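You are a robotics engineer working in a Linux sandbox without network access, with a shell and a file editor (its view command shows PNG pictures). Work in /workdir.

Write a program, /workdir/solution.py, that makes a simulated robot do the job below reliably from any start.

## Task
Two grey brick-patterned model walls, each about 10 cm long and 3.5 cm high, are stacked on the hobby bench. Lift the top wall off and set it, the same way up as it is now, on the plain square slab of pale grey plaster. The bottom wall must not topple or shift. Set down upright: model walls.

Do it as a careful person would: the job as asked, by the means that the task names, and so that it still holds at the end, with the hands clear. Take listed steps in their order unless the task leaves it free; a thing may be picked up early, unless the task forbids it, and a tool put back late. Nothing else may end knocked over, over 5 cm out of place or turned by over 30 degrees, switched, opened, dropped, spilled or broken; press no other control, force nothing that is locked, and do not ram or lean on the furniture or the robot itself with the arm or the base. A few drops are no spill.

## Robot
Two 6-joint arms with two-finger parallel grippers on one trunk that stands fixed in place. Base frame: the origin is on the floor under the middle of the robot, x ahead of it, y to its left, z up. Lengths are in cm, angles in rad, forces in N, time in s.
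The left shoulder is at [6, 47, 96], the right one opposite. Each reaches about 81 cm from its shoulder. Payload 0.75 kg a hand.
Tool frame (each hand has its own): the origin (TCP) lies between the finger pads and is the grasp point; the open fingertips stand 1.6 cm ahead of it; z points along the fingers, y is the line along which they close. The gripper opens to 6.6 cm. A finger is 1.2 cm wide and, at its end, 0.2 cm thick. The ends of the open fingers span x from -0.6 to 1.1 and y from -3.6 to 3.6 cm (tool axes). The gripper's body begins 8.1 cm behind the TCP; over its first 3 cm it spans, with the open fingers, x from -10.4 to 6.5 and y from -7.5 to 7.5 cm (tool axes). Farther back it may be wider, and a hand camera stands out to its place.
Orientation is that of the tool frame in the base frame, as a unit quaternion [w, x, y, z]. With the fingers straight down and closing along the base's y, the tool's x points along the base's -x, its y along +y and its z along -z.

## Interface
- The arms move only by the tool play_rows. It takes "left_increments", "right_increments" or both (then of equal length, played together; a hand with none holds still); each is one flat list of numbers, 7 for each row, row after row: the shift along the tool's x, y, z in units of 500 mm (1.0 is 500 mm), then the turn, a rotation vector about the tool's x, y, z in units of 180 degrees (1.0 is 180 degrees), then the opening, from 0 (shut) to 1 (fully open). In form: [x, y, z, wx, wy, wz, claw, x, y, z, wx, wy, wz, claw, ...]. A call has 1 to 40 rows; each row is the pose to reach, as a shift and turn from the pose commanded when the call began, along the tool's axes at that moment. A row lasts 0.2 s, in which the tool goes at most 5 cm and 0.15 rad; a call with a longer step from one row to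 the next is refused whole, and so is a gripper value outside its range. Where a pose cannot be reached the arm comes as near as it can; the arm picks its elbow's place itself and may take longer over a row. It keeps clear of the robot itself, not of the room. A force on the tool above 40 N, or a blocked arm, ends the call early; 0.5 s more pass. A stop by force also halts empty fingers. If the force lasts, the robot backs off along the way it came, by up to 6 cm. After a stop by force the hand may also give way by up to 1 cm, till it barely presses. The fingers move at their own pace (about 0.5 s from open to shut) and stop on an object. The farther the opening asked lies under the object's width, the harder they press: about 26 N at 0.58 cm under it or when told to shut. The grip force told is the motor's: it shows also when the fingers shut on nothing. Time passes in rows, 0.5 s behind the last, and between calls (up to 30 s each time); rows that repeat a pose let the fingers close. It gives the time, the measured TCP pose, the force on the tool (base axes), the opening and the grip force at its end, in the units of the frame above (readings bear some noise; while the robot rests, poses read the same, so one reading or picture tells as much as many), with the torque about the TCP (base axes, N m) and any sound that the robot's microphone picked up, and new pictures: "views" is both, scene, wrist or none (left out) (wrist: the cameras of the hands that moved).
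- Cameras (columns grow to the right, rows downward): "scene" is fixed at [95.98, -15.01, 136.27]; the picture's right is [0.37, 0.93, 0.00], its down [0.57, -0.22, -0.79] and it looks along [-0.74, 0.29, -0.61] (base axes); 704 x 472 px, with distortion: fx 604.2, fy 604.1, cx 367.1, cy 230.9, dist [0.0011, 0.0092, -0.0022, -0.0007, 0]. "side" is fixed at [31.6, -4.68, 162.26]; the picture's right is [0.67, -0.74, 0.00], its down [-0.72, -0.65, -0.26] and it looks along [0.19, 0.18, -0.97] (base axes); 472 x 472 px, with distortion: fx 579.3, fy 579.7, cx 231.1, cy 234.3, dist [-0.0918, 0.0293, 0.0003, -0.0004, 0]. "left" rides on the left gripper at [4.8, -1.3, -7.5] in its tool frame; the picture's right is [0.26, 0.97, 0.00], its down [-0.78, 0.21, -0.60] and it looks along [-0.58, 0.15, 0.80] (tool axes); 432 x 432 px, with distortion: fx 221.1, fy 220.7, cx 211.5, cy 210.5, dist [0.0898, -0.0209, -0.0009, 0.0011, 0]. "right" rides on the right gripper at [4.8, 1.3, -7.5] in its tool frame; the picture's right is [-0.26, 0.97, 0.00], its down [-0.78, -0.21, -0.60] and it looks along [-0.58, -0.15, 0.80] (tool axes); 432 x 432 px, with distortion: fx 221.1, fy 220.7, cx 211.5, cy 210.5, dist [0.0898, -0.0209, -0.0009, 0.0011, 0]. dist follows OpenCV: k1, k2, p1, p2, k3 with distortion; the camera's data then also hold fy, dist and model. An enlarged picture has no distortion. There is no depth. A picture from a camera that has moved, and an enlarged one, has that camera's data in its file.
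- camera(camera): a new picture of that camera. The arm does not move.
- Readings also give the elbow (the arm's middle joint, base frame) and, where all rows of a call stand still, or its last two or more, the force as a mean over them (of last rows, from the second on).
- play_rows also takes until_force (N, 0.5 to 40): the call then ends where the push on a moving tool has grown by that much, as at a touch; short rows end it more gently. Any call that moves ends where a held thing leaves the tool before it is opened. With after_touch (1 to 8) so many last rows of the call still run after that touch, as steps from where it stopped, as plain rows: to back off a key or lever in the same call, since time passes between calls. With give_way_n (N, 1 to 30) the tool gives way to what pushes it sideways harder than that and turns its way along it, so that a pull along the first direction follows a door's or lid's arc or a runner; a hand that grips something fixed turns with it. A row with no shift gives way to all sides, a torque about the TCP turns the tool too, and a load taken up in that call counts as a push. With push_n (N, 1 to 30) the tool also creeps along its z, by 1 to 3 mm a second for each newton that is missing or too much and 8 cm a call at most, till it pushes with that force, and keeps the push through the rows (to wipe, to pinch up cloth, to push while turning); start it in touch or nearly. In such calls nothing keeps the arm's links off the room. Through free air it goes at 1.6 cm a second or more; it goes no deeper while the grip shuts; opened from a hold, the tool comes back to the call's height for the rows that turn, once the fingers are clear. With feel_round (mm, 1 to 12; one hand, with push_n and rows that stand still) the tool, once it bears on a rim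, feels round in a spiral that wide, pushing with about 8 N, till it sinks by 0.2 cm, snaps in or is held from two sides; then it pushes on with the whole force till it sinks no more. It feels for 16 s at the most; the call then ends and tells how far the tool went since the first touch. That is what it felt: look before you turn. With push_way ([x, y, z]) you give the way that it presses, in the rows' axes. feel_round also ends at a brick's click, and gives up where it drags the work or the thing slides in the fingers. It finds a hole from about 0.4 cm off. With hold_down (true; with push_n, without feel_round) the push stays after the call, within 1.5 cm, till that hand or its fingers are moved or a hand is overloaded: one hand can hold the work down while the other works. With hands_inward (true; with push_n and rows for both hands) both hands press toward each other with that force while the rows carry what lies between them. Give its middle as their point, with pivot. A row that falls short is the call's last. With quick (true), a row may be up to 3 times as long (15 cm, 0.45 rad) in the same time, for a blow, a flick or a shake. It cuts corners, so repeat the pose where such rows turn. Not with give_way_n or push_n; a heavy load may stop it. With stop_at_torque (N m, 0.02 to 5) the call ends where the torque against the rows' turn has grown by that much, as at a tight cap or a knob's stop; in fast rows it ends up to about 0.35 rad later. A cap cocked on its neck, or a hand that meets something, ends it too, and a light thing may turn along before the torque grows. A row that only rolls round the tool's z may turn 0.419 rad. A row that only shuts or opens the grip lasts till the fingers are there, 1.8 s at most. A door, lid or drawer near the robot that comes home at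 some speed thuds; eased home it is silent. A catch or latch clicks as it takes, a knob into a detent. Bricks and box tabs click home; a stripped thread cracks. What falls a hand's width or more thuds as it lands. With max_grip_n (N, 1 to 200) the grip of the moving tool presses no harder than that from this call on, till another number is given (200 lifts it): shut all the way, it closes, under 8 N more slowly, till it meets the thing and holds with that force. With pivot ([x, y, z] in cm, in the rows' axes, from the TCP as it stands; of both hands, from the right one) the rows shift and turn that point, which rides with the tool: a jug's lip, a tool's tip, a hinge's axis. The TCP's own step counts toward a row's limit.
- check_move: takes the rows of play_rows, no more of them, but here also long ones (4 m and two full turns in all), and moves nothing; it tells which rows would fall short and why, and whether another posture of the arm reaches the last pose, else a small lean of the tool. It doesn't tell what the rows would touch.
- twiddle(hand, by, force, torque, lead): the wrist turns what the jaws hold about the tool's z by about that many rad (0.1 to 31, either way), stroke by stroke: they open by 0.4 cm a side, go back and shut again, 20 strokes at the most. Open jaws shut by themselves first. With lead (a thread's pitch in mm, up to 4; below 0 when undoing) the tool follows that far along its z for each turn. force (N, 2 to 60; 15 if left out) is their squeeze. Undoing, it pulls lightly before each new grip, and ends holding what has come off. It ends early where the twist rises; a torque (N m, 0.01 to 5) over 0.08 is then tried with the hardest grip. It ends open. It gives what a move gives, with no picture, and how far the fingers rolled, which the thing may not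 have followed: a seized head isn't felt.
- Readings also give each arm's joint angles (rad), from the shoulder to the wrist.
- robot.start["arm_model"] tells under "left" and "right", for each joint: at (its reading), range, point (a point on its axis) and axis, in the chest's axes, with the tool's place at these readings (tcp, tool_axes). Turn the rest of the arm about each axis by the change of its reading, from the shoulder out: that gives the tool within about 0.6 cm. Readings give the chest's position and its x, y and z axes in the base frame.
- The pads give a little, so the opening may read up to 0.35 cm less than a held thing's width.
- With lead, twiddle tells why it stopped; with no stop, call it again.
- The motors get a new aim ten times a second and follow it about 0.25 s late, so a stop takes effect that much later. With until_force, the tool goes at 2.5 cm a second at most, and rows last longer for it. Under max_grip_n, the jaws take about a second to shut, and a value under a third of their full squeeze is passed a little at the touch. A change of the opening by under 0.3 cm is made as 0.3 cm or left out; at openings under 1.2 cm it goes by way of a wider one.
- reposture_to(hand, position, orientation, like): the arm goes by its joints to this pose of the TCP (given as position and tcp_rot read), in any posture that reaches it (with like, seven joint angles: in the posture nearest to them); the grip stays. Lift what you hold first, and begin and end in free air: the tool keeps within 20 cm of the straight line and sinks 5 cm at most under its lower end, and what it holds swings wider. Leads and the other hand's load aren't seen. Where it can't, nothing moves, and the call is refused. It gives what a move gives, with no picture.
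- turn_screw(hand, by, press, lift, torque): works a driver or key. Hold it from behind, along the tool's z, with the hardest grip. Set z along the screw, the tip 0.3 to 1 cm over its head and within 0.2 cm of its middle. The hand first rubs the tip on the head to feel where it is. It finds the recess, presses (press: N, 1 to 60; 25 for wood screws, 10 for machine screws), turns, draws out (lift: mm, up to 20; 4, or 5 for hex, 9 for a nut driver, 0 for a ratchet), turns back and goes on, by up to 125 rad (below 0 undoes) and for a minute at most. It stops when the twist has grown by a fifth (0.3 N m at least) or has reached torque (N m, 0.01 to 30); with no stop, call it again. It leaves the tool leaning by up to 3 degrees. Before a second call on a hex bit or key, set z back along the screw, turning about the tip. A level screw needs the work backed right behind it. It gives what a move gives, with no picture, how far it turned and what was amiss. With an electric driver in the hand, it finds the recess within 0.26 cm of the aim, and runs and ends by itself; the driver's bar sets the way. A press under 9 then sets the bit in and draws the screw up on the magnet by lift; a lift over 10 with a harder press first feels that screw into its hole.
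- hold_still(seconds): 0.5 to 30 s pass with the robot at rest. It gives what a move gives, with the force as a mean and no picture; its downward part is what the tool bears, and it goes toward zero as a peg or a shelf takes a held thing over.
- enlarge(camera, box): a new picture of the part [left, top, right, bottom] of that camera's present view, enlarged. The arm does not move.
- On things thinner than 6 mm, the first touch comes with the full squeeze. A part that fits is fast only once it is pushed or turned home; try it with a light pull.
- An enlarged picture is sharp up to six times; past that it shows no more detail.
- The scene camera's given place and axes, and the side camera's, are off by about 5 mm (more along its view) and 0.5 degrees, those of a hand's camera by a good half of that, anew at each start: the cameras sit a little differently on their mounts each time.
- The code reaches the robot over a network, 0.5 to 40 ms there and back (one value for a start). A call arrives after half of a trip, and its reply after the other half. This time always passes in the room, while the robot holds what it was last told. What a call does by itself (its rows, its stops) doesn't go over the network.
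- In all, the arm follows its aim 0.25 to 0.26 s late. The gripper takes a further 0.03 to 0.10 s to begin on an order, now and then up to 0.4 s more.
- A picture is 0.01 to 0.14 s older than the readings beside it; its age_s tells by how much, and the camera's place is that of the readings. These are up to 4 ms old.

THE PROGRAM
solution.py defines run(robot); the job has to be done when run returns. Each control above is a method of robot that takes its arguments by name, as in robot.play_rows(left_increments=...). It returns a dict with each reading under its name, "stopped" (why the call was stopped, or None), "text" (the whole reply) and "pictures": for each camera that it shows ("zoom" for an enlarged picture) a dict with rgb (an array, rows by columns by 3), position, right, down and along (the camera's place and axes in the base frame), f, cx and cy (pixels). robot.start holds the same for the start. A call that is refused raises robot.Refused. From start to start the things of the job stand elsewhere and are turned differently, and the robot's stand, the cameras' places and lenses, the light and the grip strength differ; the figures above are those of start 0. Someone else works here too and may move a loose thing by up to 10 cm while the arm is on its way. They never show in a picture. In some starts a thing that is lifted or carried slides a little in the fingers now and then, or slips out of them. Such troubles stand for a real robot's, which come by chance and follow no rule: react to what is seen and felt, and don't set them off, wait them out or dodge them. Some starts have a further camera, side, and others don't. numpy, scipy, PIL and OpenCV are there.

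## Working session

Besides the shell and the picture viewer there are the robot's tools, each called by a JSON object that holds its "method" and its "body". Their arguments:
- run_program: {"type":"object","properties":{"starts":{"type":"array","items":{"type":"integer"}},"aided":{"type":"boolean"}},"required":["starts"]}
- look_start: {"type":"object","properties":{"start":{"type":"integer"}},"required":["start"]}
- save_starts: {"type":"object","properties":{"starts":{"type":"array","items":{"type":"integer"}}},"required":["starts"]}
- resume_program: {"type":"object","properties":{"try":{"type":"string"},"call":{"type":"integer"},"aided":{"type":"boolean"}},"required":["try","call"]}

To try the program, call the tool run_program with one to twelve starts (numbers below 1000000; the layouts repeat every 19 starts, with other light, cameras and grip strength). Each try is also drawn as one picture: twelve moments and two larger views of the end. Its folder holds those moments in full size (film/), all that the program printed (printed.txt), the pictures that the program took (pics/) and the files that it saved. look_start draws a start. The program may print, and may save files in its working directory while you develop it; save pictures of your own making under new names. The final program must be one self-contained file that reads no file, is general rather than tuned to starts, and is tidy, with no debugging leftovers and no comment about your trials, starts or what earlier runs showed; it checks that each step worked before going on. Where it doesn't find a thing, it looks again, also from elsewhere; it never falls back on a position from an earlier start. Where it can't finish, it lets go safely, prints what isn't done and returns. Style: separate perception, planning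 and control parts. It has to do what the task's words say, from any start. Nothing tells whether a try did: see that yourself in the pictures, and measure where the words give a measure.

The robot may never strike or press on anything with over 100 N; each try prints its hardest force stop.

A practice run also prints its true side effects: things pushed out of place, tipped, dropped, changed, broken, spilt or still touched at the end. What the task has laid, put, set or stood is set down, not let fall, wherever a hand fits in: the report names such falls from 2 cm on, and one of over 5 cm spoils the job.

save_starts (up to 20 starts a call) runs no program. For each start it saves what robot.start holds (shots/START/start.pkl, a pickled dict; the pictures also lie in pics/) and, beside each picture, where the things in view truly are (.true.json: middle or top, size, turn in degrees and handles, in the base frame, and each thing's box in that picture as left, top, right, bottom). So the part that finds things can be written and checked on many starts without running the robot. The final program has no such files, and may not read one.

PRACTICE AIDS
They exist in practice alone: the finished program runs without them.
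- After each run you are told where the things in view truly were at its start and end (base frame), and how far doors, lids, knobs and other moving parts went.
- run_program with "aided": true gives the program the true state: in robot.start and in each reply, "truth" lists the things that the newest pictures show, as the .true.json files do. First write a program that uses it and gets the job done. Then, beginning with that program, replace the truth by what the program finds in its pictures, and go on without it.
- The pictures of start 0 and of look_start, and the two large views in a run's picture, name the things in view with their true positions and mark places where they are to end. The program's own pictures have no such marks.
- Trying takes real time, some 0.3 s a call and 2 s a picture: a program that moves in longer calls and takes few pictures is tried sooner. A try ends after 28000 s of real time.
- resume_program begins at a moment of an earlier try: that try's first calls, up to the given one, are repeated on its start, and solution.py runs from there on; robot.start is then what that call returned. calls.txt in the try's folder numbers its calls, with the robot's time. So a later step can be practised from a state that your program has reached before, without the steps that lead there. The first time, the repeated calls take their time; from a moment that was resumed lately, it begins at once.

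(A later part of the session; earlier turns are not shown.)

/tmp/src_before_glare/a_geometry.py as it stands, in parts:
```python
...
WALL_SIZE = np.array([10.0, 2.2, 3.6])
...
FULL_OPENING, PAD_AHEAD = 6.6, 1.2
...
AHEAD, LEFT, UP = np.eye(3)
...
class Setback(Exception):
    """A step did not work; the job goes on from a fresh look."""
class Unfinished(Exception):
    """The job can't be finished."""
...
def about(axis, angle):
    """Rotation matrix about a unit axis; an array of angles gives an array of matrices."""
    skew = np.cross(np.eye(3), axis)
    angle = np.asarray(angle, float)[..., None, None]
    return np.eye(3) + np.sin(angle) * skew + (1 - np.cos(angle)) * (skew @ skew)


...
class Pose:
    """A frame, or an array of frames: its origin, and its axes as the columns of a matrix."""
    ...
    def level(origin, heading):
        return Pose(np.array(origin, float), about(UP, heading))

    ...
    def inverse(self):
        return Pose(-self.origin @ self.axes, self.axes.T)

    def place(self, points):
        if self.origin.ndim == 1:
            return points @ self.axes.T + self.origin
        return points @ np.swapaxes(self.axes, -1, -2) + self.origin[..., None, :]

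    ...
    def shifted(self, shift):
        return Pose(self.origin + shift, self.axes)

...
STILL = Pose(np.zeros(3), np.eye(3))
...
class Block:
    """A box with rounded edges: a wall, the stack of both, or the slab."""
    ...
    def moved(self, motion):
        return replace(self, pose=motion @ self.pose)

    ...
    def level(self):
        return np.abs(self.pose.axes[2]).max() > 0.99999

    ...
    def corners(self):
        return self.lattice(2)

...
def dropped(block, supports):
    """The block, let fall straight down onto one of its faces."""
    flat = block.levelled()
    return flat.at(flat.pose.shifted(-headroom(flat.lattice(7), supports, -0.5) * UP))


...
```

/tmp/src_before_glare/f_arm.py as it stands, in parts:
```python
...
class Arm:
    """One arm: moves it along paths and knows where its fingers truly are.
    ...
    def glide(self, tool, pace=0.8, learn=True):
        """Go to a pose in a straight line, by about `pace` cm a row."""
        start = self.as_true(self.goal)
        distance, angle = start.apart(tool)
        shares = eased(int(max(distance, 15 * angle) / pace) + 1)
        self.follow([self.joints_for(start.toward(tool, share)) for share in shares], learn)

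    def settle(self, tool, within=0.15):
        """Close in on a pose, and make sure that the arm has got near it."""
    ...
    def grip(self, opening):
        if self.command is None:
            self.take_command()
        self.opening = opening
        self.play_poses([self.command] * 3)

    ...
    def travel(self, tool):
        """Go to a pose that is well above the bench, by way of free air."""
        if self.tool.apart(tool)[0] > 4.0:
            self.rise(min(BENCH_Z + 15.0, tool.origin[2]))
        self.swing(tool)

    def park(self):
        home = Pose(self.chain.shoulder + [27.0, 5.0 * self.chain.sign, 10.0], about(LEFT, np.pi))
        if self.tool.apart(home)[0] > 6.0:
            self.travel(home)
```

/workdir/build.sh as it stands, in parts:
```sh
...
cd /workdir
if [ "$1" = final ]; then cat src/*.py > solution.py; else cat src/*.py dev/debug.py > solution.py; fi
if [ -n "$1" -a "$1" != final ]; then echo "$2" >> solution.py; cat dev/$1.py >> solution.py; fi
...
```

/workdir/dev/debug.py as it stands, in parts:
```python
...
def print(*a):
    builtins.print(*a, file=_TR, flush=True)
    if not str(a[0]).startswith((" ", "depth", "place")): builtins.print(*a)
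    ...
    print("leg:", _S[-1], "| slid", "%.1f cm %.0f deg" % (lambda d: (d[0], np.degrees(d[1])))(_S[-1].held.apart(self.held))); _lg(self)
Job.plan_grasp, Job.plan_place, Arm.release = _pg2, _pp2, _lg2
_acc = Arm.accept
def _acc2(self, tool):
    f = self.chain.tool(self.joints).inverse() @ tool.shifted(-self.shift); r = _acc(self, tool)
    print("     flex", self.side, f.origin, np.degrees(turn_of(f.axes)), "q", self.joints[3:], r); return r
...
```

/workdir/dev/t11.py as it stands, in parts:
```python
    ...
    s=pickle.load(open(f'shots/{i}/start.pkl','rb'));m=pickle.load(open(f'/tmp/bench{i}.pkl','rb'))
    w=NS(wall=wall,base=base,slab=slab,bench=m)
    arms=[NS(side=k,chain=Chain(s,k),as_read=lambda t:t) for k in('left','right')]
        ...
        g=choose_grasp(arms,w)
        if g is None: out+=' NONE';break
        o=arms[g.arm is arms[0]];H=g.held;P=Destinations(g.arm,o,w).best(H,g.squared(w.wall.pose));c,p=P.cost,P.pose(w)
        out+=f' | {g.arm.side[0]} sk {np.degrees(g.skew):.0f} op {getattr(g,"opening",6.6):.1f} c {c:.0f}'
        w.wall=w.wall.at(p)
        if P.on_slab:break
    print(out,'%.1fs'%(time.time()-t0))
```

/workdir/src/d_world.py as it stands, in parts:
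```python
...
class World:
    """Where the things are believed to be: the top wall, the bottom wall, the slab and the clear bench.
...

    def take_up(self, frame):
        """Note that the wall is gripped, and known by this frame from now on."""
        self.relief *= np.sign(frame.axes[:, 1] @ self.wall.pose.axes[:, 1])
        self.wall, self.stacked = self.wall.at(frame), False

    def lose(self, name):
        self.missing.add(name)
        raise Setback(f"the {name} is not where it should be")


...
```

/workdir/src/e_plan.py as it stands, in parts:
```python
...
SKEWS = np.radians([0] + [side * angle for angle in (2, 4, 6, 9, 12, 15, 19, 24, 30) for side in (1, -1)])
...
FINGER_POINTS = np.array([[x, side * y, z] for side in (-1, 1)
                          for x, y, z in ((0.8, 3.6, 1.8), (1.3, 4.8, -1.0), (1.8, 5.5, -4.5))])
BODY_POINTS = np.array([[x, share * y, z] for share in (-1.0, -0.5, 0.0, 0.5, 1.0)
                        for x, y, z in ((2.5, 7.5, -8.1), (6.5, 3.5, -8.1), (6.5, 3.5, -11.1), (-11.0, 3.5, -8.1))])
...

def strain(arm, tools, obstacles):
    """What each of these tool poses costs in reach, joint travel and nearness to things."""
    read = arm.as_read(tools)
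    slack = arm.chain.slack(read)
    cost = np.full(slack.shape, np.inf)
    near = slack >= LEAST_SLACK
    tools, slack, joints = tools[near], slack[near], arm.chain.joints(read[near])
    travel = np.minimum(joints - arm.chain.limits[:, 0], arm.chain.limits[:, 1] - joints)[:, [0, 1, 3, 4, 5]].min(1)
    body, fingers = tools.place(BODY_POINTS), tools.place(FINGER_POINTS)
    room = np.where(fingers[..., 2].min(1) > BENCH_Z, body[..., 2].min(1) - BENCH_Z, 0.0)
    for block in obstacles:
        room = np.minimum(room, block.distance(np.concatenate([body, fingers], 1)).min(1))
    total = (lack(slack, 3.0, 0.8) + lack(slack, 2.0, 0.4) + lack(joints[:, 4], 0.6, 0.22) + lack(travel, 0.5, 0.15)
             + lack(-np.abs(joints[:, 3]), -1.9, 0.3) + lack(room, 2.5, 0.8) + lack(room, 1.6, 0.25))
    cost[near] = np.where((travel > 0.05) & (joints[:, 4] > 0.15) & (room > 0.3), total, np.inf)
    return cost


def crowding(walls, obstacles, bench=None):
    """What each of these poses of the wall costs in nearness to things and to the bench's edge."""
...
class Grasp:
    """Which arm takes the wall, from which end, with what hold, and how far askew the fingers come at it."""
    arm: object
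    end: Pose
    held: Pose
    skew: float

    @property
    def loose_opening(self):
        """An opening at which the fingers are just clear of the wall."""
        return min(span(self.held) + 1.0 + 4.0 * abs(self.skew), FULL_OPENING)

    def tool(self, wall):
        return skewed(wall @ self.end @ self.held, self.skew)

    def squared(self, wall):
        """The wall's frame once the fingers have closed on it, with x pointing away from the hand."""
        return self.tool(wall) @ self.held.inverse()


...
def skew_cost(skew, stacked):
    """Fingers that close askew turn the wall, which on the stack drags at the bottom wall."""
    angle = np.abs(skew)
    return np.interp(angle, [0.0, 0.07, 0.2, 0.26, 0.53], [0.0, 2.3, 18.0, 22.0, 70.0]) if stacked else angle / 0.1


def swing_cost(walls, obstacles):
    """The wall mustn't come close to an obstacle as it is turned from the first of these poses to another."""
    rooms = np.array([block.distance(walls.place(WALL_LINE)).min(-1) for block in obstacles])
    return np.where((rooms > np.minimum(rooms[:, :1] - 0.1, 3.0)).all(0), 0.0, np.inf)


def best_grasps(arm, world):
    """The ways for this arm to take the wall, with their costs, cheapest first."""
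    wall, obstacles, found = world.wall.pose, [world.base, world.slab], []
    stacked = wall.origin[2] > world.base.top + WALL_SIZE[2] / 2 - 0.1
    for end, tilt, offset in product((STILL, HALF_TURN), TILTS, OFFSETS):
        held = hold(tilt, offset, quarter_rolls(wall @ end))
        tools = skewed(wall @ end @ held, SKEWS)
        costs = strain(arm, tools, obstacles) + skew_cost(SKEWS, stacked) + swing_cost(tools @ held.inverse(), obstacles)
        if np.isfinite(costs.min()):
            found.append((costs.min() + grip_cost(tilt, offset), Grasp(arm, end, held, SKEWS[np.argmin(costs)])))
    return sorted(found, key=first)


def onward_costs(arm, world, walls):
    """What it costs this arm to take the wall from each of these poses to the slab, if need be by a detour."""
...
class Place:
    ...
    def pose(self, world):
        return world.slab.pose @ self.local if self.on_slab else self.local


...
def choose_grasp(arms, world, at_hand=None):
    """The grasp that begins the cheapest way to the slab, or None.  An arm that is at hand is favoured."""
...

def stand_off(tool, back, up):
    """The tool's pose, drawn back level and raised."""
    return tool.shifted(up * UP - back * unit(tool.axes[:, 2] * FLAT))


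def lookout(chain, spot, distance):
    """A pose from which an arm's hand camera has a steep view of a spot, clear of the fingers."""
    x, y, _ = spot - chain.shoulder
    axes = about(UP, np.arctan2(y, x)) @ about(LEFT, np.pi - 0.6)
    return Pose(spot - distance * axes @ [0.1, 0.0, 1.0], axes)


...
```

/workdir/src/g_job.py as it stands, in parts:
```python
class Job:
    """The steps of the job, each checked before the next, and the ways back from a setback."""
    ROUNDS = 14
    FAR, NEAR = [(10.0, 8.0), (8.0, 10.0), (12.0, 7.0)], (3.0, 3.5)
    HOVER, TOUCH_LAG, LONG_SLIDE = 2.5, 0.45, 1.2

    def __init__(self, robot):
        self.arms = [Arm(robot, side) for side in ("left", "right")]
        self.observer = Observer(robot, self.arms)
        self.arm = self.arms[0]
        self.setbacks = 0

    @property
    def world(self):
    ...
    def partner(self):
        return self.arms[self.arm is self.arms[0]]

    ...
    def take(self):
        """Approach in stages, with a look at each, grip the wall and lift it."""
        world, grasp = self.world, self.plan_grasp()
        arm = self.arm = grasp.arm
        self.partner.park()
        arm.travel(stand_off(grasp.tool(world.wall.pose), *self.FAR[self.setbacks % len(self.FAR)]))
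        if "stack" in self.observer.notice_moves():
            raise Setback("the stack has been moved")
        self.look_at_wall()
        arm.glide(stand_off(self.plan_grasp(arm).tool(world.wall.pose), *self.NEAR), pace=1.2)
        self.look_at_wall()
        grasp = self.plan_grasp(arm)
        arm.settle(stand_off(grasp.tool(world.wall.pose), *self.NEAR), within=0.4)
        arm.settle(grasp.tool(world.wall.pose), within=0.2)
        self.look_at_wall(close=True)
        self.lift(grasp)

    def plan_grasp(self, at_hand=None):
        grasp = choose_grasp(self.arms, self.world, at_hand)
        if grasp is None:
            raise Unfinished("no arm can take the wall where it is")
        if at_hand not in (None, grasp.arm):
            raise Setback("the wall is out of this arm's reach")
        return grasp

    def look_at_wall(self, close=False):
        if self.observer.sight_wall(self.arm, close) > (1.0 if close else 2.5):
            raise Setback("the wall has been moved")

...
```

{"method": "run_program", "body": {"starts": [1000,1001,1002,1003,1004,1005,1006,1007,1008,1009,1010,1011]}}

```text
start 1000: the program ran to its end; ended at 127 s after 87 calls; force stops 0; side effects: none; picture: runs/031_start1000/film.png
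truly, at the start (base frame, cm): model wall middle [58.0, 3.4, 85.4], turned -90.0 degrees; plaster model base middle [64.2, -19.3, 80.9], turned 21.0 degrees; model wall middle [58.0, 3.4, 81.8], turned -90.0 degrees; dice tower middle [57.5, 79.5, 88.5], turned 0.0 degrees; quarter middle [56.5, 97.9, 80.5], turned 19.0 degrees; game cartridge middle [70.8, 85.0, 84.2], turned -90.0 degrees
truly, at the end (base frame, cm): model wall middle [64.3, -19.2, 83.6], turned -129.0 degrees; plaster model base middle [64.2, -19.3, 80.9], turned 21.0 degrees; model wall middle [58.0, 3.4, 81.8], turned -90.0 degrees
truly, parts that move: teal gamepad left thumb stick turns from 0 (shut) to 20 (open) degrees: -0 at the start, -0 to -0 on the way, -0 at the end; teal gamepad right thumb stick turns from 0 (shut) to 20 (open) degrees: -0 at the start, -0 to -0 on the way, -0 at the end; teal gamepad battery button slides from 0 (shut) to 2 (open) mm: -0 at the start, -0 to -0 on the way, -0 at the end
leg: left span 2.2 tilt 51 off 0.7 skew 4 | slid 0.1 cm 0 deg
leg: right span 2.2 tilt 39 off -0.0 skew -2 | slid 0.4 cm 1 deg
The top wall stands on the slab.

start 1001: the program ran to its end; ended at 123 s after 81 calls; force stops 0; side effects: none; picture: runs/031_start1001/film.png
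truly, at the start (base frame, cm): model wall middle [58.0, 5.0, 85.4], turned -90.0 degrees; plaster model base middle [60.7, -20.2, 80.9], turned 114.0 degrees; model wall middle [58.0, 5.0, 81.8], turned -90.0 degrees; die middle [77.5, 7.0, 80.8], turned -90.0 degrees; golem figure middle [80.0, 15.0, 82.6], turned -90.0 degrees; die middle [78.5, 2.0, 80.8], turned -70.0 degrees; robot figure middle [80.0, 21.5, 83.0], turned -90.0 degrees; die middle [77.5, -3.0, 80.8], turned -50.0 degrees; print tray middle [80.0, 21.5, 80.6], turned -90.0 degrees
truly, at the end (base frame, cm): model wall middle [60.7, -20.0, 83.6], turned -119.0 degrees; plaster model base middle [60.7, -20.2, 80.9], turned 114.0 degrees; model wall middle [58.0, 5.0, 81.8], turned -90.0 degrees
truly, parts that move: teal gamepad left thumb stick turns from 0 (shut) to 20 (open) degrees: -0 at the start, -0 to -0 on the way, -0 at the end; teal gamepad left stick base turns from 0 (shut) to 20 (open) degrees: 0 at the start, 0 to 0 on the way, 0 at the end; teal gamepad battery button slides from 0 (shut) to 2 (open) mm: -0 at the start, -0 to -0 on the way, -0 at the end; teal gamepad right thumb stick turns from 0 (shut) to 20 (open) degrees: -0 at the start, -0 to -0 on the way, -0 at the end; teal gamepad right stick base turns from 0 (shut) to 20 (open) degrees: 0 at the start, 0 to 0 on the way, 0 at the end; teal gamepad button one slides from 0 (shut) to 2 (open) mm: -0 at the start, -0 to -0 on the way, -0 at the end; teal gamepad button three slides from 0 (shut) to 2 (open) mm: -0 at the start, -0 to -0 on the way, -0 at the end
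leg: left span 2.2 tilt 48 off 0.7 skew 2 | slid 0.2 cm 3 deg
leg: right span 2.2 tilt 39 off -0.0 skew -9 | slid 0.1 cm 2 deg
The top wall stands on the slab.

start 1002: the program ran to its end; ended at 120 s after 86 calls; force stops 0; side effects: none; picture: runs/031_start1002/film.png
truly, at the start (base frame, cm): model wall middle [53.9, 10.0, 85.4], turned -90.0 degrees; plaster model base middle [58.6, -10.6, 80.9], turned -23.0 degrees; model wall middle [53.9, 10.0, 81.8], turned -90.0 degrees; art brush middle [75.0, -23.5, 80.5], turned -82.0 degrees
truly, at the end (base frame, cm): model wall middle [58.6, -10.4, 83.6], turned -121.0 degrees; plaster model base middle [58.6, -10.6, 80.9], turned -23.0 degrees; model wall middle [53.9, 10.0, 81.8], turned -90.0 degrees
leg: left span 2.2 tilt 36 off -0.0 skew 0 | slid 0.2 cm 1 deg
leg: right span 2.2 tilt 42 off -0.0 skew -2 | slid 0.4 cm 1 deg
The top wall stands on the slab.

start 1003: the program ran to its end; ended at 74 s after 54 calls; force stops 0; side effects: none; picture: runs/031_start1003/film.png
truly, at the start (base frame, cm): model wall middle [58.0, 12.8, 85.4], turned -90.0 degrees; plaster model base middle [55.4, 0.0, 80.9], turned 177.0 degrees; model wall middle [58.0, 12.8, 81.8], turned -90.0 degrees
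truly, at the end (base frame, cm): model wall middle [55.5, -0.1, 83.6], turned -55.0 degrees; plaster model base middle [55.4, 0.0, 80.9], turned 177.0 degrees; model wall middle [58.0, 12.8, 81.8], turned -90.0 degrees
truly, parts that move: resin curing box door turns from 0 (shut) to 120 (open) degrees: 0 at the start, 0 to 0 on the way, 0 at the end; resin curing box start button slides from 0 (shut) to 3 (open) mm: -0 at the start, -0 to -0 on the way, -0 at the end; paint mixer mode dial turns from 0 (shut) to 120 (open) degrees: 0 at the start, 0 to 0 on the way, 0 at the end
leg: left span 2.2 tilt 42 off -0.0 skew 0 | slid 1.0 cm 3 deg
The top wall stands on the slab.

start 1004: the program ran to its end; ended at 133 s after 84 calls; force stops 0; side effects: none; picture: runs/031_start1004/film.png
truly, at the start (base frame, cm): model wall middle [63.1, 10.0, 85.4], turned -90.0 degrees; plaster model base middle [64.7, -19.4, 80.9], turned -159.0 degrees; model wall middle [63.1, 10.0, 81.8], turned -90.0 degrees; dice tower middle [57.5, 74.5, 88.5], turned 0.0 degrees; quarter middle [56.5, 92.9, 80.5], turned 19.0 degrees; arcade token middle [58.1, 96.3, 80.5], turned -48.0 degrees; coin dish middle [55.5, 98.5, 80.6], turned -90.0 degrees; game cartridge middle [70.8, 80.0, 84.2], turned -90.0 degrees; quarter middle [52.7, 100.9, 80.5], turned -23.0 degrees; arcade token middle [56.9, 100.1, 80.5], turned -115.0 degrees; quarter middle [53.3, 104.3, 80.5], turned -90.0 degrees; game cartridge middle [75.3, 80.0, 84.2], turned -90.0 degrees; arcade token middle [57.5, 103.5, 80.5], turned 178.0 degrees; cartridge rack middle [77.5, 80.0, 81.2], turned -90.0 degrees; game disc middle [78.2, 63.0, 86.5], turned -90.0 degrees; game cartridge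 middle [79.8, 80.0, 84.2], turned -90.0 degrees
truly, at the end (base frame, cm): model wall middle [64.7, -19.4, 83.6], turned -133.0 degrees; plaster model base middle [64.7, -19.4, 80.9], turned -159.0 degrees; model wall middle [63.1, 10.0, 81.8], turned -89.0 degrees
leg: left span 2.2 tilt 54 off 0.7 skew 6 | slid 0.0 cm 1 deg
leg: right span 2.2 tilt 45 off -0.0 skew -15 | slid 0.4 cm 1 deg
The top wall stands on the slab.

start 1005: the program ran to its end; ended at 129 s after 87 calls; force stops 0; side effects: none; picture: runs/031_start1005/film.png
truly, at the start (base frame, cm): model wall middle [58.0, 14.9, 85.4], turned -90.0 degrees; plaster model base middle [64.3, -12.9, 80.9], turned -18.0 degrees; model wall middle [58.0, 14.9, 81.8], turned -90.0 degrees; dice tower middle [57.5, 69.5, 88.5], turned 0.0 degrees; nickel middle [52.9, 88.5, 80.5], turned 111.0 degrees; quarter middle [56.5, 87.9, 80.5], turned 19.0 degrees; dime middle [54.3, 92.9, 80.5], turned 44.0 degrees; coin dish middle [55.5, 93.5, 80.6], turned -90.0 degrees; arcade token middle [58.1, 91.3, 80.5], turned -48.0 degrees; arcade token middle [56.9, 95.1, 80.5], turned -115.0 degrees
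truly, at the end (base frame, cm): model wall middle [64.1, -12.7, 83.6], turned -136.0 degrees; plaster model base middle [64.3, -12.9, 80.9], turned -18.0 degrees; model wall middle [58.0, 14.9, 81.8], turned -90.0 degrees; dice tower middle [57.5, 69.5, 88.5], turned 0.0 degrees
leg: left span 2.2 tilt 42 off -0.0 skew 0 | slid 0.1 cm 1 deg
leg: right span 2.2 tilt 42 off -0.0 skew -15 | slid 0.3 cm 2 deg
The top wall stands on the slab.

start 1006: the program ran to its end; ended at 117 s after 81 calls; force stops 0; side effects: none; picture: runs/031_start1006/film.png
truly, at the start (base frame, cm): model wall middle [53.7, 10.0, 85.4], turned -90.0 degrees; plaster model base middle [60.4, -13.8, 80.9], turned -164.0 degrees; model wall middle [53.7, 10.0, 81.8], turned -90.0 degrees; dice tower middle [57.5, 74.5, 88.5], turned 0.0 degrees; quarter middle [56.5, 92.9, 80.5], turned 19.0 degrees; coin dish middle [55.5, 98.5, 80.6], turned -90.0 degrees; quarter middle [52.7, 100.9, 80.5], turned -23.0 degrees; game cartridge middle [70.8, 80.0, 84.2], turned -90.0 degrees
truly, at the end (base frame, cm): model wall middle [60.5, -13.7, 83.6], turned -128.0 degrees; plaster model base middle [60.4, -13.8, 80.9], turned -164.0 degrees; model wall middle [53.7, 10.0, 81.8], turned -90.0 degrees
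leg: left span 2.2 tilt 36 off -0.0 skew 0 | slid 0.1 cm 1 deg
leg: right span 2.2 tilt 42 off -0.0 skew 0 | slid 0.2 cm 1 deg
The top wall stands on the slab.

start 1007: the program ran to its end; ended at 62 s after 46 calls; force stops 0; side effects: none; picture: runs/031_start1007/film.png
truly, at the start (base frame, cm): model wall middle [54.7, 15.0, 85.4], turned -90.0 degrees; plaster model base middle [54.9, 0.8, 80.9], turned -88.0 degrees; model wall middle [54.7, 15.0, 81.8], turned -90.0 degrees; art brush middle [75.0, -18.5, 80.5], turned -82.0 degrees; rechargeable battery middle [77.4, 34.5, 83.0], turned -90.0 degrees; die middle [77.5, -8.0, 80.8], turned -50.0 degrees; rechargeable battery middle [77.4, 38.5, 83.0], turned -90.0 degrees; rechargeable battery middle [77.4, 42.5, 83.0], turned -90.0 degrees; die middle [78.5, -3.0, 80.8], turned -70.0 degrees; owl figure middle [80.0, 23.0, 82.9], turned -90.0 degrees; die middle [77.5, 2.0, 80.8], turned -90.0 degrees; rechargeable battery middle [77.4, 46.5, 83.0], turned -90.0 degrees
truly, at the end (base frame, cm): model wall middle [55.0, 0.6, 83.6], turned -52.0 degrees; plaster model base middle [54.9, 0.8, 80.9], turned -88.0 degrees; model wall middle [54.7, 15.0, 81.8], turned -90.0 degrees
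leg: left span 2.2 tilt 39 off -0.0 skew 0 | slid 0.1 cm 1 deg
The top wall stands on the slab.

start 1008: the program ran to its end; ended at 68 s after 49 calls; force stops 0; side effects: none; picture: runs/031_start1008/film.png
truly, at the start (base frame, cm): model wall middle [51.9, 5.0, 85.4], turned -90.0 degrees; plaster model base middle [62.9, -4.4, 80.9], turned 16.0 degrees; model wall middle [51.9, 5.0, 81.8], turned -90.0 degrees
truly, at the end (base frame, cm): model wall middle [62.9, -4.3, 83.6], turned -125.0 degrees; plaster model base middle [62.9, -4.4, 80.9], turned 16.0 degrees; model wall middle [51.9, 5.0, 81.8], turned -90.0 degrees; dice tower middle [57.5, 69.5, 88.5], turned 0.0 degrees
truly, parts that move: resin curing box start button slides from 0 (shut) to 3 (open) mm: -0 at the start, -0 to -0 on the way, -0 at the end
leg: right span 2.2 tilt 51 off -0.0 skew 0 | slid 0.1 cm 1 deg
The top wall stands on the slab.

start 1009: the program ran to its end; ended at 70 s after 49 calls; force stops 0; side effects: none; picture: runs/031_start1009/film.png
truly, at the start (base frame, cm): model wall middle [61.7, 15.0, 85.4], turned -90.0 degrees; plaster model base middle [53.5, 0.2, 80.9], turned 146.0 degrees; model wall middle [61.7, 15.0, 81.8], turned -90.0 degrees
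truly, at the end (base frame, cm): model wall middle [53.9, 0.1, 83.6], turned -68.0 degrees; plaster model base middle [53.5, 0.2, 80.9], turned 146.0 degrees; model wall middle [61.7, 15.0, 81.8], turned -90.0 degrees
truly, parts that move: resin curing box time dial turns from 0 (shut) to 120 (open) degrees: 0 at the start, 0 to 0 on the way, 0 at the end
leg: left span 2.2 tilt 51 off -0.0 skew 4 | slid 0.3 cm 3 deg
The top wall stands on the slab.

start 1010: the program ran to its end; ended at 67 s after 46 calls; force stops 0; side effects: none; picture: runs/031_start1010/film.png
truly, at the start (base frame, cm): model wall middle [58.0, 11.2, 85.4], turned -90.0 degrees; plaster model base middle [56.6, -2.8, 80.9], turned -87.0 degrees; model wall middle [58.0, 11.2, 81.8], turned -90.0 degrees
truly, at the end (base frame, cm): model wall middle [56.8, -2.8, 83.6], turned -59.0 degrees; plaster model base middle [56.6, -2.8, 80.9], turned -87.0 degrees; model wall middle [58.0, 11.2, 81.8], turned -90.0 degrees
leg: left span 2.2 tilt 45 off -0.0 skew 0 | slid 0.1 cm 1 deg
The top wall stands on the slab.

start 1011: the program ran to its end; ended at 119 s after 80 calls; force stops 0; side effects: none; picture: runs/031_start1011/film.png
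truly, at the start (base frame, cm): model wall middle [58.0, 7.0, 85.4], turned -90.0 degrees; plaster model base middle [65.1, -11.2, 80.9], turned -129.0 degrees; model wall middle [58.0, 7.0, 81.8], turned -90.0 degrees; dice tower middle [57.5, 79.5, 88.5], turned 0.0 degrees; game cartridge middle [70.8, 85.0, 84.2], turned -90.0 degrees; dime middle [54.3, 102.9, 80.5], turned 44.0 degrees
truly, at the end (base frame, cm): model wall middle [65.6, -11.3, 83.6], turned -155.0 degrees; plaster model base middle [65.1, -11.2, 80.9], turned -129.0 degrees; model wall middle [58.0, 7.0, 81.8], turned -90.0 degrees
leg: left span 2.2 tilt 48 off -0.0 skew 0 | slid 0.1 cm 1 deg
leg: right span 2.2 tilt 42 off -0.0 skew 0 | slid 0.2 cm 2 deg
The top wall stands on the slab.
```

```bash
cd /workdir && rm -rf dev/src_031 && cp -r src dev/src_031 && python3 - <<'E'
from dev.ed import sub
sub('src/e_plan.py','''def strain(arm, tools, obstacles):
    """What each of these tool poses costs in reach, joint travel and nearness to things."""
''','''def strain(arm, tools, obstacles, finger_points=FINGER_POINTS):
    """What each of these tool poses costs in reach, joint travel and nearness to things."""
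''')
sub('src/e_plan.py','tools.place(BODY_POINTS), tools.place(FINGER_POINTS)','tools.place(BODY_POINTS), tools.place(finger_points)')
sub('src/e_plan.py','''BODY_POINTS = ''','''SHUT_FINGER_POINTS = FINGER_POINTS - FULL_OPENING / 2 * np.sign(FINGER_POINTS) * LEFT
BODY_POINTS = ''')
sub('src/e_plan.py','''def stand_off(tool, back, up):''','''def choose_drag(arms, world):
    """For a fallen wall that no arm can grip: the arm that is to drag it clear, the pose in which its
    shut fingertips rest on the wall, and the shift.  None if there is no such way."""
    wall, obstacles = world.wall.pose, [world.base, world.slab]
    distance, angle = np.mgrid[0:8:1.5, 0:2 * np.pi:np.pi / 12].reshape(2, -1)
    shifts = Pose.level(distance[:, None] * (about(UP, angle) @ AHEAD), 0 * angle)
    ends = shifts @ Block.wall(*wall.origin[:2], wall.heading).pose
    costs = distance + crowding(ends, obstacles, world.bench) + np.min([onward_costs(arm, world, ends) for arm in arms], 0)
    for share in (0.15, 0.4, 0.7):
        costs += swing_cost(Pose(share * shifts.origin, shifts.axes) @ wall, obstacles)
    spot = wall.origin + (WALL_SIZE[np.argmax(np.abs(wall.axes[2]))] / 2) * UP
    least, choice = np.inf, None
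    for arm, tilt in product(arms, (0.3, 0.5, 0.7, 0.9)):
        tool = pointing(arm.chain, spot, tilt) @ STILL.shifted(-FINGER_POINTS[0] * (AHEAD + UP))
        strains = strain(arm, shifts @ tool, [world.base], SHUT_FINGER_POINTS)
        totals = np.where(distance > 0, costs + strains + strains[0] + 4.0 * tilt, np.inf)
        if totals.min() < least:
            least, choice = totals.min(), (arm, tool, shifts.origin[np.argmin(totals)])
    return choice


def stand_off(tool, back, up):''')
sub('src/e_plan.py','''def lookout(chain, spot, distance):
    """A pose from which an arm's hand camera has a steep view of a spot, clear of the fingers."""
    x, y, _ = spot - chain.shoulder
    axes = about(UP, np.arctan2(y, x)) @ about(LEFT, np.pi - 0.6)
    return Pose(spot - distance * axes @ [0.1, 0.0, 1.0], axes)
''','''def pointing(chain, spot, tilt):
    """The tool at a spot, pointing down and, by this tilt, away from the arm's shoulder."""
    x, y, _ = spot - chain.shoulder
    return Pose(spot, about(UP, np.arctan2(y, x)) @ about(LEFT, np.pi - tilt))


def lookout(chain, spot, distance):
    """A pose from which an arm's hand camera has a steep view of a spot, clear of the fingers."""
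    return pointing(chain, spot, 0.6) @ STILL.shifted(-distance * (UP + 0.1 * AHEAD))
''')
sub('src/g_job.py','''        world, grasp = self.world, self.plan_grasp()
        arm = self.arm = grasp.arm
''','''        world, grasp = self.world, choose_grasp(self.arms, self.world)
        if grasp is None:
            self.drag_clear()
            world.lose("wall")
        arm = self.arm = grasp.arm
''')
sub('src/g_job.py','''    def plan_grasp(self, at_hand=None):
        grasp = choose_grasp(self.arms, self.world, at_hand)
        if grasp is None:
            raise Unfinished("no arm can take the wall where it is")
        if at_hand not in (None, grasp.arm):
            raise Setback("the wall is out of this arm's reach")
        return grasp
''','''    def plan_grasp(self, arm):
        grasp = choose_grasp(self.arms, self.world, arm)
        if grasp is None or grasp.arm is not arm:
            raise Setback("the wall is out of this arm's reach")
        return grasp

    def drag_clear(self):
        """Press on a fallen wall with the shut fingertips, and slide it to where it can be gripped."""
        world = self.world
        drag = None if world.on_base else choose_drag(self.arms, world)
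        if drag is None:
            raise Unfinished("no arm can take the wall where it is")
        self.arm, tool, shift = drag
        self.partner.park()
        self.arm.travel(stand_off(tool, 5.0, 9.0))
        before = world.wall.pose
        self.look_at_wall()
        tool = tool.shifted(world.wall.pose.origin - before.origin)
        self.arm.grip(0.0)
        self.arm.settle(tool.shifted(2.0 * UP), within=0.3)
        self.arm.glide(tool.shifted(-self.PRESS * UP), pace=0.5, learn=False)
        self.arm.glide(tool.shifted(shift - self.PRESS * UP), pace=0.4, learn=False)
        self.arm.glide(tool.shifted(shift + 6.0 * UP))
        world.wall = world.wall.moved(STILL.shifted(shift))
''')
sub('src/g_job.py','''    HOVER, TOUCH_LAG, LONG_SLIDE = 2.5, 0.45, 1.2
''','''    HOVER, TOUCH_LAG, PRESS, LONG_SLIDE = 2.5, 0.45, 0.9, 1.2
''')
sub('src/d_world.py','''    def take_up(self, frame):''','''    @property
    def on_base(self):
        """Whether the wall rests on top of the bottom wall."""
        return self.wall.corners()[:, 2].min() > self.base.top - 0.5

    def take_up(self, frame):''')
sub('src/e_plan.py','''    stacked = wall.origin[2] > world.base.top + WALL_SIZE[2] / 2 - 0.1
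''','')
sub('src/e_plan.py','''        costs = strain(arm, tools, obstacles) + skew_cost(SKEWS, stacked) + swing_cost(tools @ held.inverse(), obstacles)
''','''        costs = strain(arm, tools, obstacles) + skew_cost(SKEWS, world.on_base)
        costs += swing_cost(tools @ held.inverse(), obstacles)
''')
sub('dev/t11.py','w=NS(wall=wall,base=base,slab=slab,bench=m)','w=World(wall,base,slab,m,1.0,False)')
sub('dev/t11.py',"        if g is None: out+=' NONE';break\n","""        if g is None:
            d=choose_drag(arms,w)
            if d is None: out+=' NONE';break
            out+=f' | DRAG {d[0].side} tilt {np.degrees(np.arccos(-d[1].axes[2,2])):.0f} by {d[2]}';w.wall=dropped(w.wall.moved(STILL.shifted(d[2])),[]);continue
""")
sub('dev/debug.py',"Job.plan_grasp, Job.plan_place, Arm.release = _pg2, _pp2, _lg2","""Job.plan_grasp, Job.plan_place, Arm.release = _pg2, _pp2, _lg2
_cd = choose_drag
def choose_drag(arms, world):
    r = _cd(arms, world); print("drag", r and (r[0].side, "tilt %.0f" % np.degrees(np.arccos(-r[1].axes[2, 2])), r[2]), "from", world.wall.pose.origin); return r""")
E
python3 dev/t11.py 18.0 7.0 9.0 0prop 349
```

```text
18.0 [60.6  7.9 81.1] h -139 rolls 1 gaps [ 1.26 12.56] grasps [0, 0] | DRAG left tilt 40 by [-0. -6.  0.] | r sk 0 op 6.6 c 9 | r sk 0 op 6.6 c 2 5.2s
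7.0 [64.2  1.3 81.1] h -133 rolls 1 gaps [1.14 0.63] grasps [0, 0] | DRAG left tilt 52 by [1.06 1.06 0.  ] | r sk -12 op 6.6 c 10 | r sk 0 op 6.6 c 3 5.9s
9.0 [59.1 12.3 81.1] h -96 rolls 1 gaps [ 0.63 16.39] grasps [0, 0] | DRAG left tilt 29 by [-1.94 -7.24  0.  ] | r sk -19 op 6.6 c 10 | r sk 0 op 6.6 c 1 3.9s
0prop [57.6 10.5 82.7] h -104 rolls 0 gaps [0.57 0.02] grasps [0, 0] | DRAG left tilt 29 by [5.3 5.3 0. ] | l sk 30 op 6.6 c 1 0.3s
349 [55.7 -8.3 81.1] h -84 rolls 1 gaps [3.14 0.3 ] grasps [0, 0] | DRAG right tilt 29 by [-3.  -5.2  0. ] | r sk 0 op 6.6 c 8 | r sk 0 op 6.6 c 3 9.2s
```

```bash
cd /workdir && ls && cat build.sh && wc -l src/*.py && diff -r src dev/src_031 | head -150
```

```text
build.sh
dev
pics
runs
sheet_scene0.png
sheet_scene1.png
sheet_side.jpg
shots
solution.py
src
start0
summary.py
v.png
#!/bin/bash
# ./build.sh -> practice build with logging;  ./build.sh final -> plain program;  ./build.sh FIXTURE 'SETTINGS' -> with dev/FIXTURE.py
cd /workdir
if [ "$1" = final ]; then cat src/*.py > solution.py; else cat src/*.py dev/debug.py > solution.py; fi
if [ -n "$1" -a "$1" != final ]; then echo "$2" >> solution.py; cat dev/$1.py >> solution.py; fi
python3 -c "import ast;ast.parse(open('solution.py').read())"
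  293 src/a_geometry.py
  148 src/b_view.py
  382 src/c_find.py
  262 src/d_world.py
  310 src/e_plan.py
  212 src/f_arm.py
  245 src/g_job.py
 1852 total
diff -r src/d_world.py dev/src_031/d_world.py
40,44d39
<     @property
<     def on_base(self):
<         """Whether the wall rests on top of the bottom wall."""
<         return self.wall.corners()[:, 2].min() > self.base.top - 0.5
< 
diff -r src/e_plan.py dev/src_031/e_plan.py
15d14
< SHUT_FINGER_POINTS = FINGER_POINTS - FULL_OPENING / 2 * np.sign(FINGER_POINTS) * LEFT
51c50
< def strain(arm, tools, obstacles, finger_points=FINGER_POINTS):
---
> def strain(arm, tools, obstacles):
59c58
<     body, fingers = tools.place(BODY_POINTS), tools.place(finger_points)
---
>     body, fingers = tools.place(BODY_POINTS), tools.place(FINGER_POINTS)
139a139
>     stacked = wall.origin[2] > world.base.top + WALL_SIZE[2] / 2 - 0.1
143,144c143
<         costs = strain(arm, tools, obstacles) + skew_cost(SKEWS, world.on_base)
<         costs += swing_cost(tools @ held.inverse(), obstacles)
---
>         costs = strain(arm, tools, obstacles) + skew_cost(SKEWS, stacked) + swing_cost(tools @ held.inverse(), obstacles)
236,256d234
< def choose_drag(arms, world):
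<     """For a fallen wall that no arm can grip: the arm that is to drag it clear, the pose in which its
<     shut fingertips rest on the wall, and the shift.  None if there is no such way."""
<     wall, obstacles = world.wall.pose, [world.base, world.slab]
<     distance, angle = np.mgrid[0:8:1.5, 0:2 * np.pi:np.pi / 12].reshape(2, -1)
<     shifts = Pose.level(distance[:, None] * (about(UP, angle) @ AHEAD), 0 * angle)
<     ends = shifts @ Block.wall(*wall.origin[:2], wall.heading).pose
<     costs = distance + crowding(ends, obstacles, world.bench) + np.min([onward_costs(arm, world, ends) for arm in arms], 0)
<     for share in (0.15, 0.4, 0.7):
<         costs += swing_cost(Pose(share * shifts.origin, shifts.axes) @ wall, obstacles)
<     spot = wall.origin + (WALL_SIZE[np.argmax(np.abs(wall.axes[2]))] / 2) * UP
<     least, choice = np.inf, None
<     for arm, tilt in product(arms, (0.3, 0.5, 0.7, 0.9)):
<         tool = pointing(arm.chain, spot, tilt) @ STILL.shifted(-FINGER_POINTS[0] * (AHEAD + UP))
<         strains = strain(arm, shifts @ tool, [world.base], SHUT_FINGER_POINTS)
<         totals = np.where(distance > 0, costs + strains + strains[0] + 4.0 * tilt, np.inf)
<         if totals.min() < least:
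<             least, choice = totals.min(), (arm, tool, shifts.origin[np.argmin(totals)])
<     return choice
< 
< 
262,267d239
< def pointing(chain, spot, tilt):
<     """The tool at a spot, pointing down and, by this tilt, away from the arm's shoulder."""
<     x, y, _ = spot - chain.shoulder
<     return Pose(spot, about(UP, np.arctan2(y, x)) @ about(LEFT, np.pi - tilt))
< 
< 
270c242,244
<     return pointing(chain, spot, 0.6) @ STILL.shifted(-distance * (UP + 0.1 * AHEAD))
---
>     x, y, _ = spot - chain.shoulder
>     axes = about(UP, np.arctan2(y, x)) @ about(LEFT, np.pi - 0.6)
>     return Pose(spot - distance * axes @ [0.1, 0.0, 1.0], axes)
diff -r src/g_job.py dev/src_031/g_job.py
7c7
<     HOVER, TOUCH_LAG, PRESS, LONG_SLIDE = 2.5, 0.45, 0.9, 1.2
---
>     HOVER, TOUCH_LAG, LONG_SLIDE = 2.5, 0.45, 1.2
56,59c56
<         world, grasp = self.world, choose_grasp(self.arms, self.world)
<         if grasp is None:
<             self.drag_clear()
<             world.lose("wall")
---
>         world, grasp = self.world, self.plan_grasp()
74,76c71,75
<     def plan_grasp(self, arm):
<         grasp = choose_grasp(self.arms, self.world, arm)
<         if grasp is None or grasp.arm is not arm:
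---
>     def plan_grasp(self, at_hand=None):
>         grasp = choose_grasp(self.arms, self.world, at_hand)
>         if grasp is None:
>             raise Unfinished("no arm can take the wall where it is")
>         if at_hand not in (None, grasp.arm):
79,97d77
< 
<     def drag_clear(self):
<         """Press on a fallen wall with the shut fingertips, and slide it to where it can be gripped."""
<         world = self.world
<         drag = None if world.on_base else choose_drag(self.arms, world)
<         if drag is None:
<             raise Unfinished("no arm can take the wall where it is")
<         self.arm, tool, shift = drag
<         self.partner.park()
<         self.arm.travel(stand_off(tool, 5.0, 9.0))
<         before = world.wall.pose
<         self.look_at_wall()
<         tool = tool.shifted(world.wall.pose.origin - before.origin)
<         self.arm.grip(0.0)
<         self.arm.settle(tool.shifted(2.0 * UP), within=0.3)
<         self.arm.glide(tool.shifted(-self.PRESS * UP), pace=0.5, learn=False)
<         self.arm.glide(tool.shifted(shift - self.PRESS * UP), pace=0.4, learn=False)
<         self.arm.glide(tool.shifted(shift + 6.0 * UP))
<         world.wall = world.wall.moved(STILL.shifted(shift))
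```

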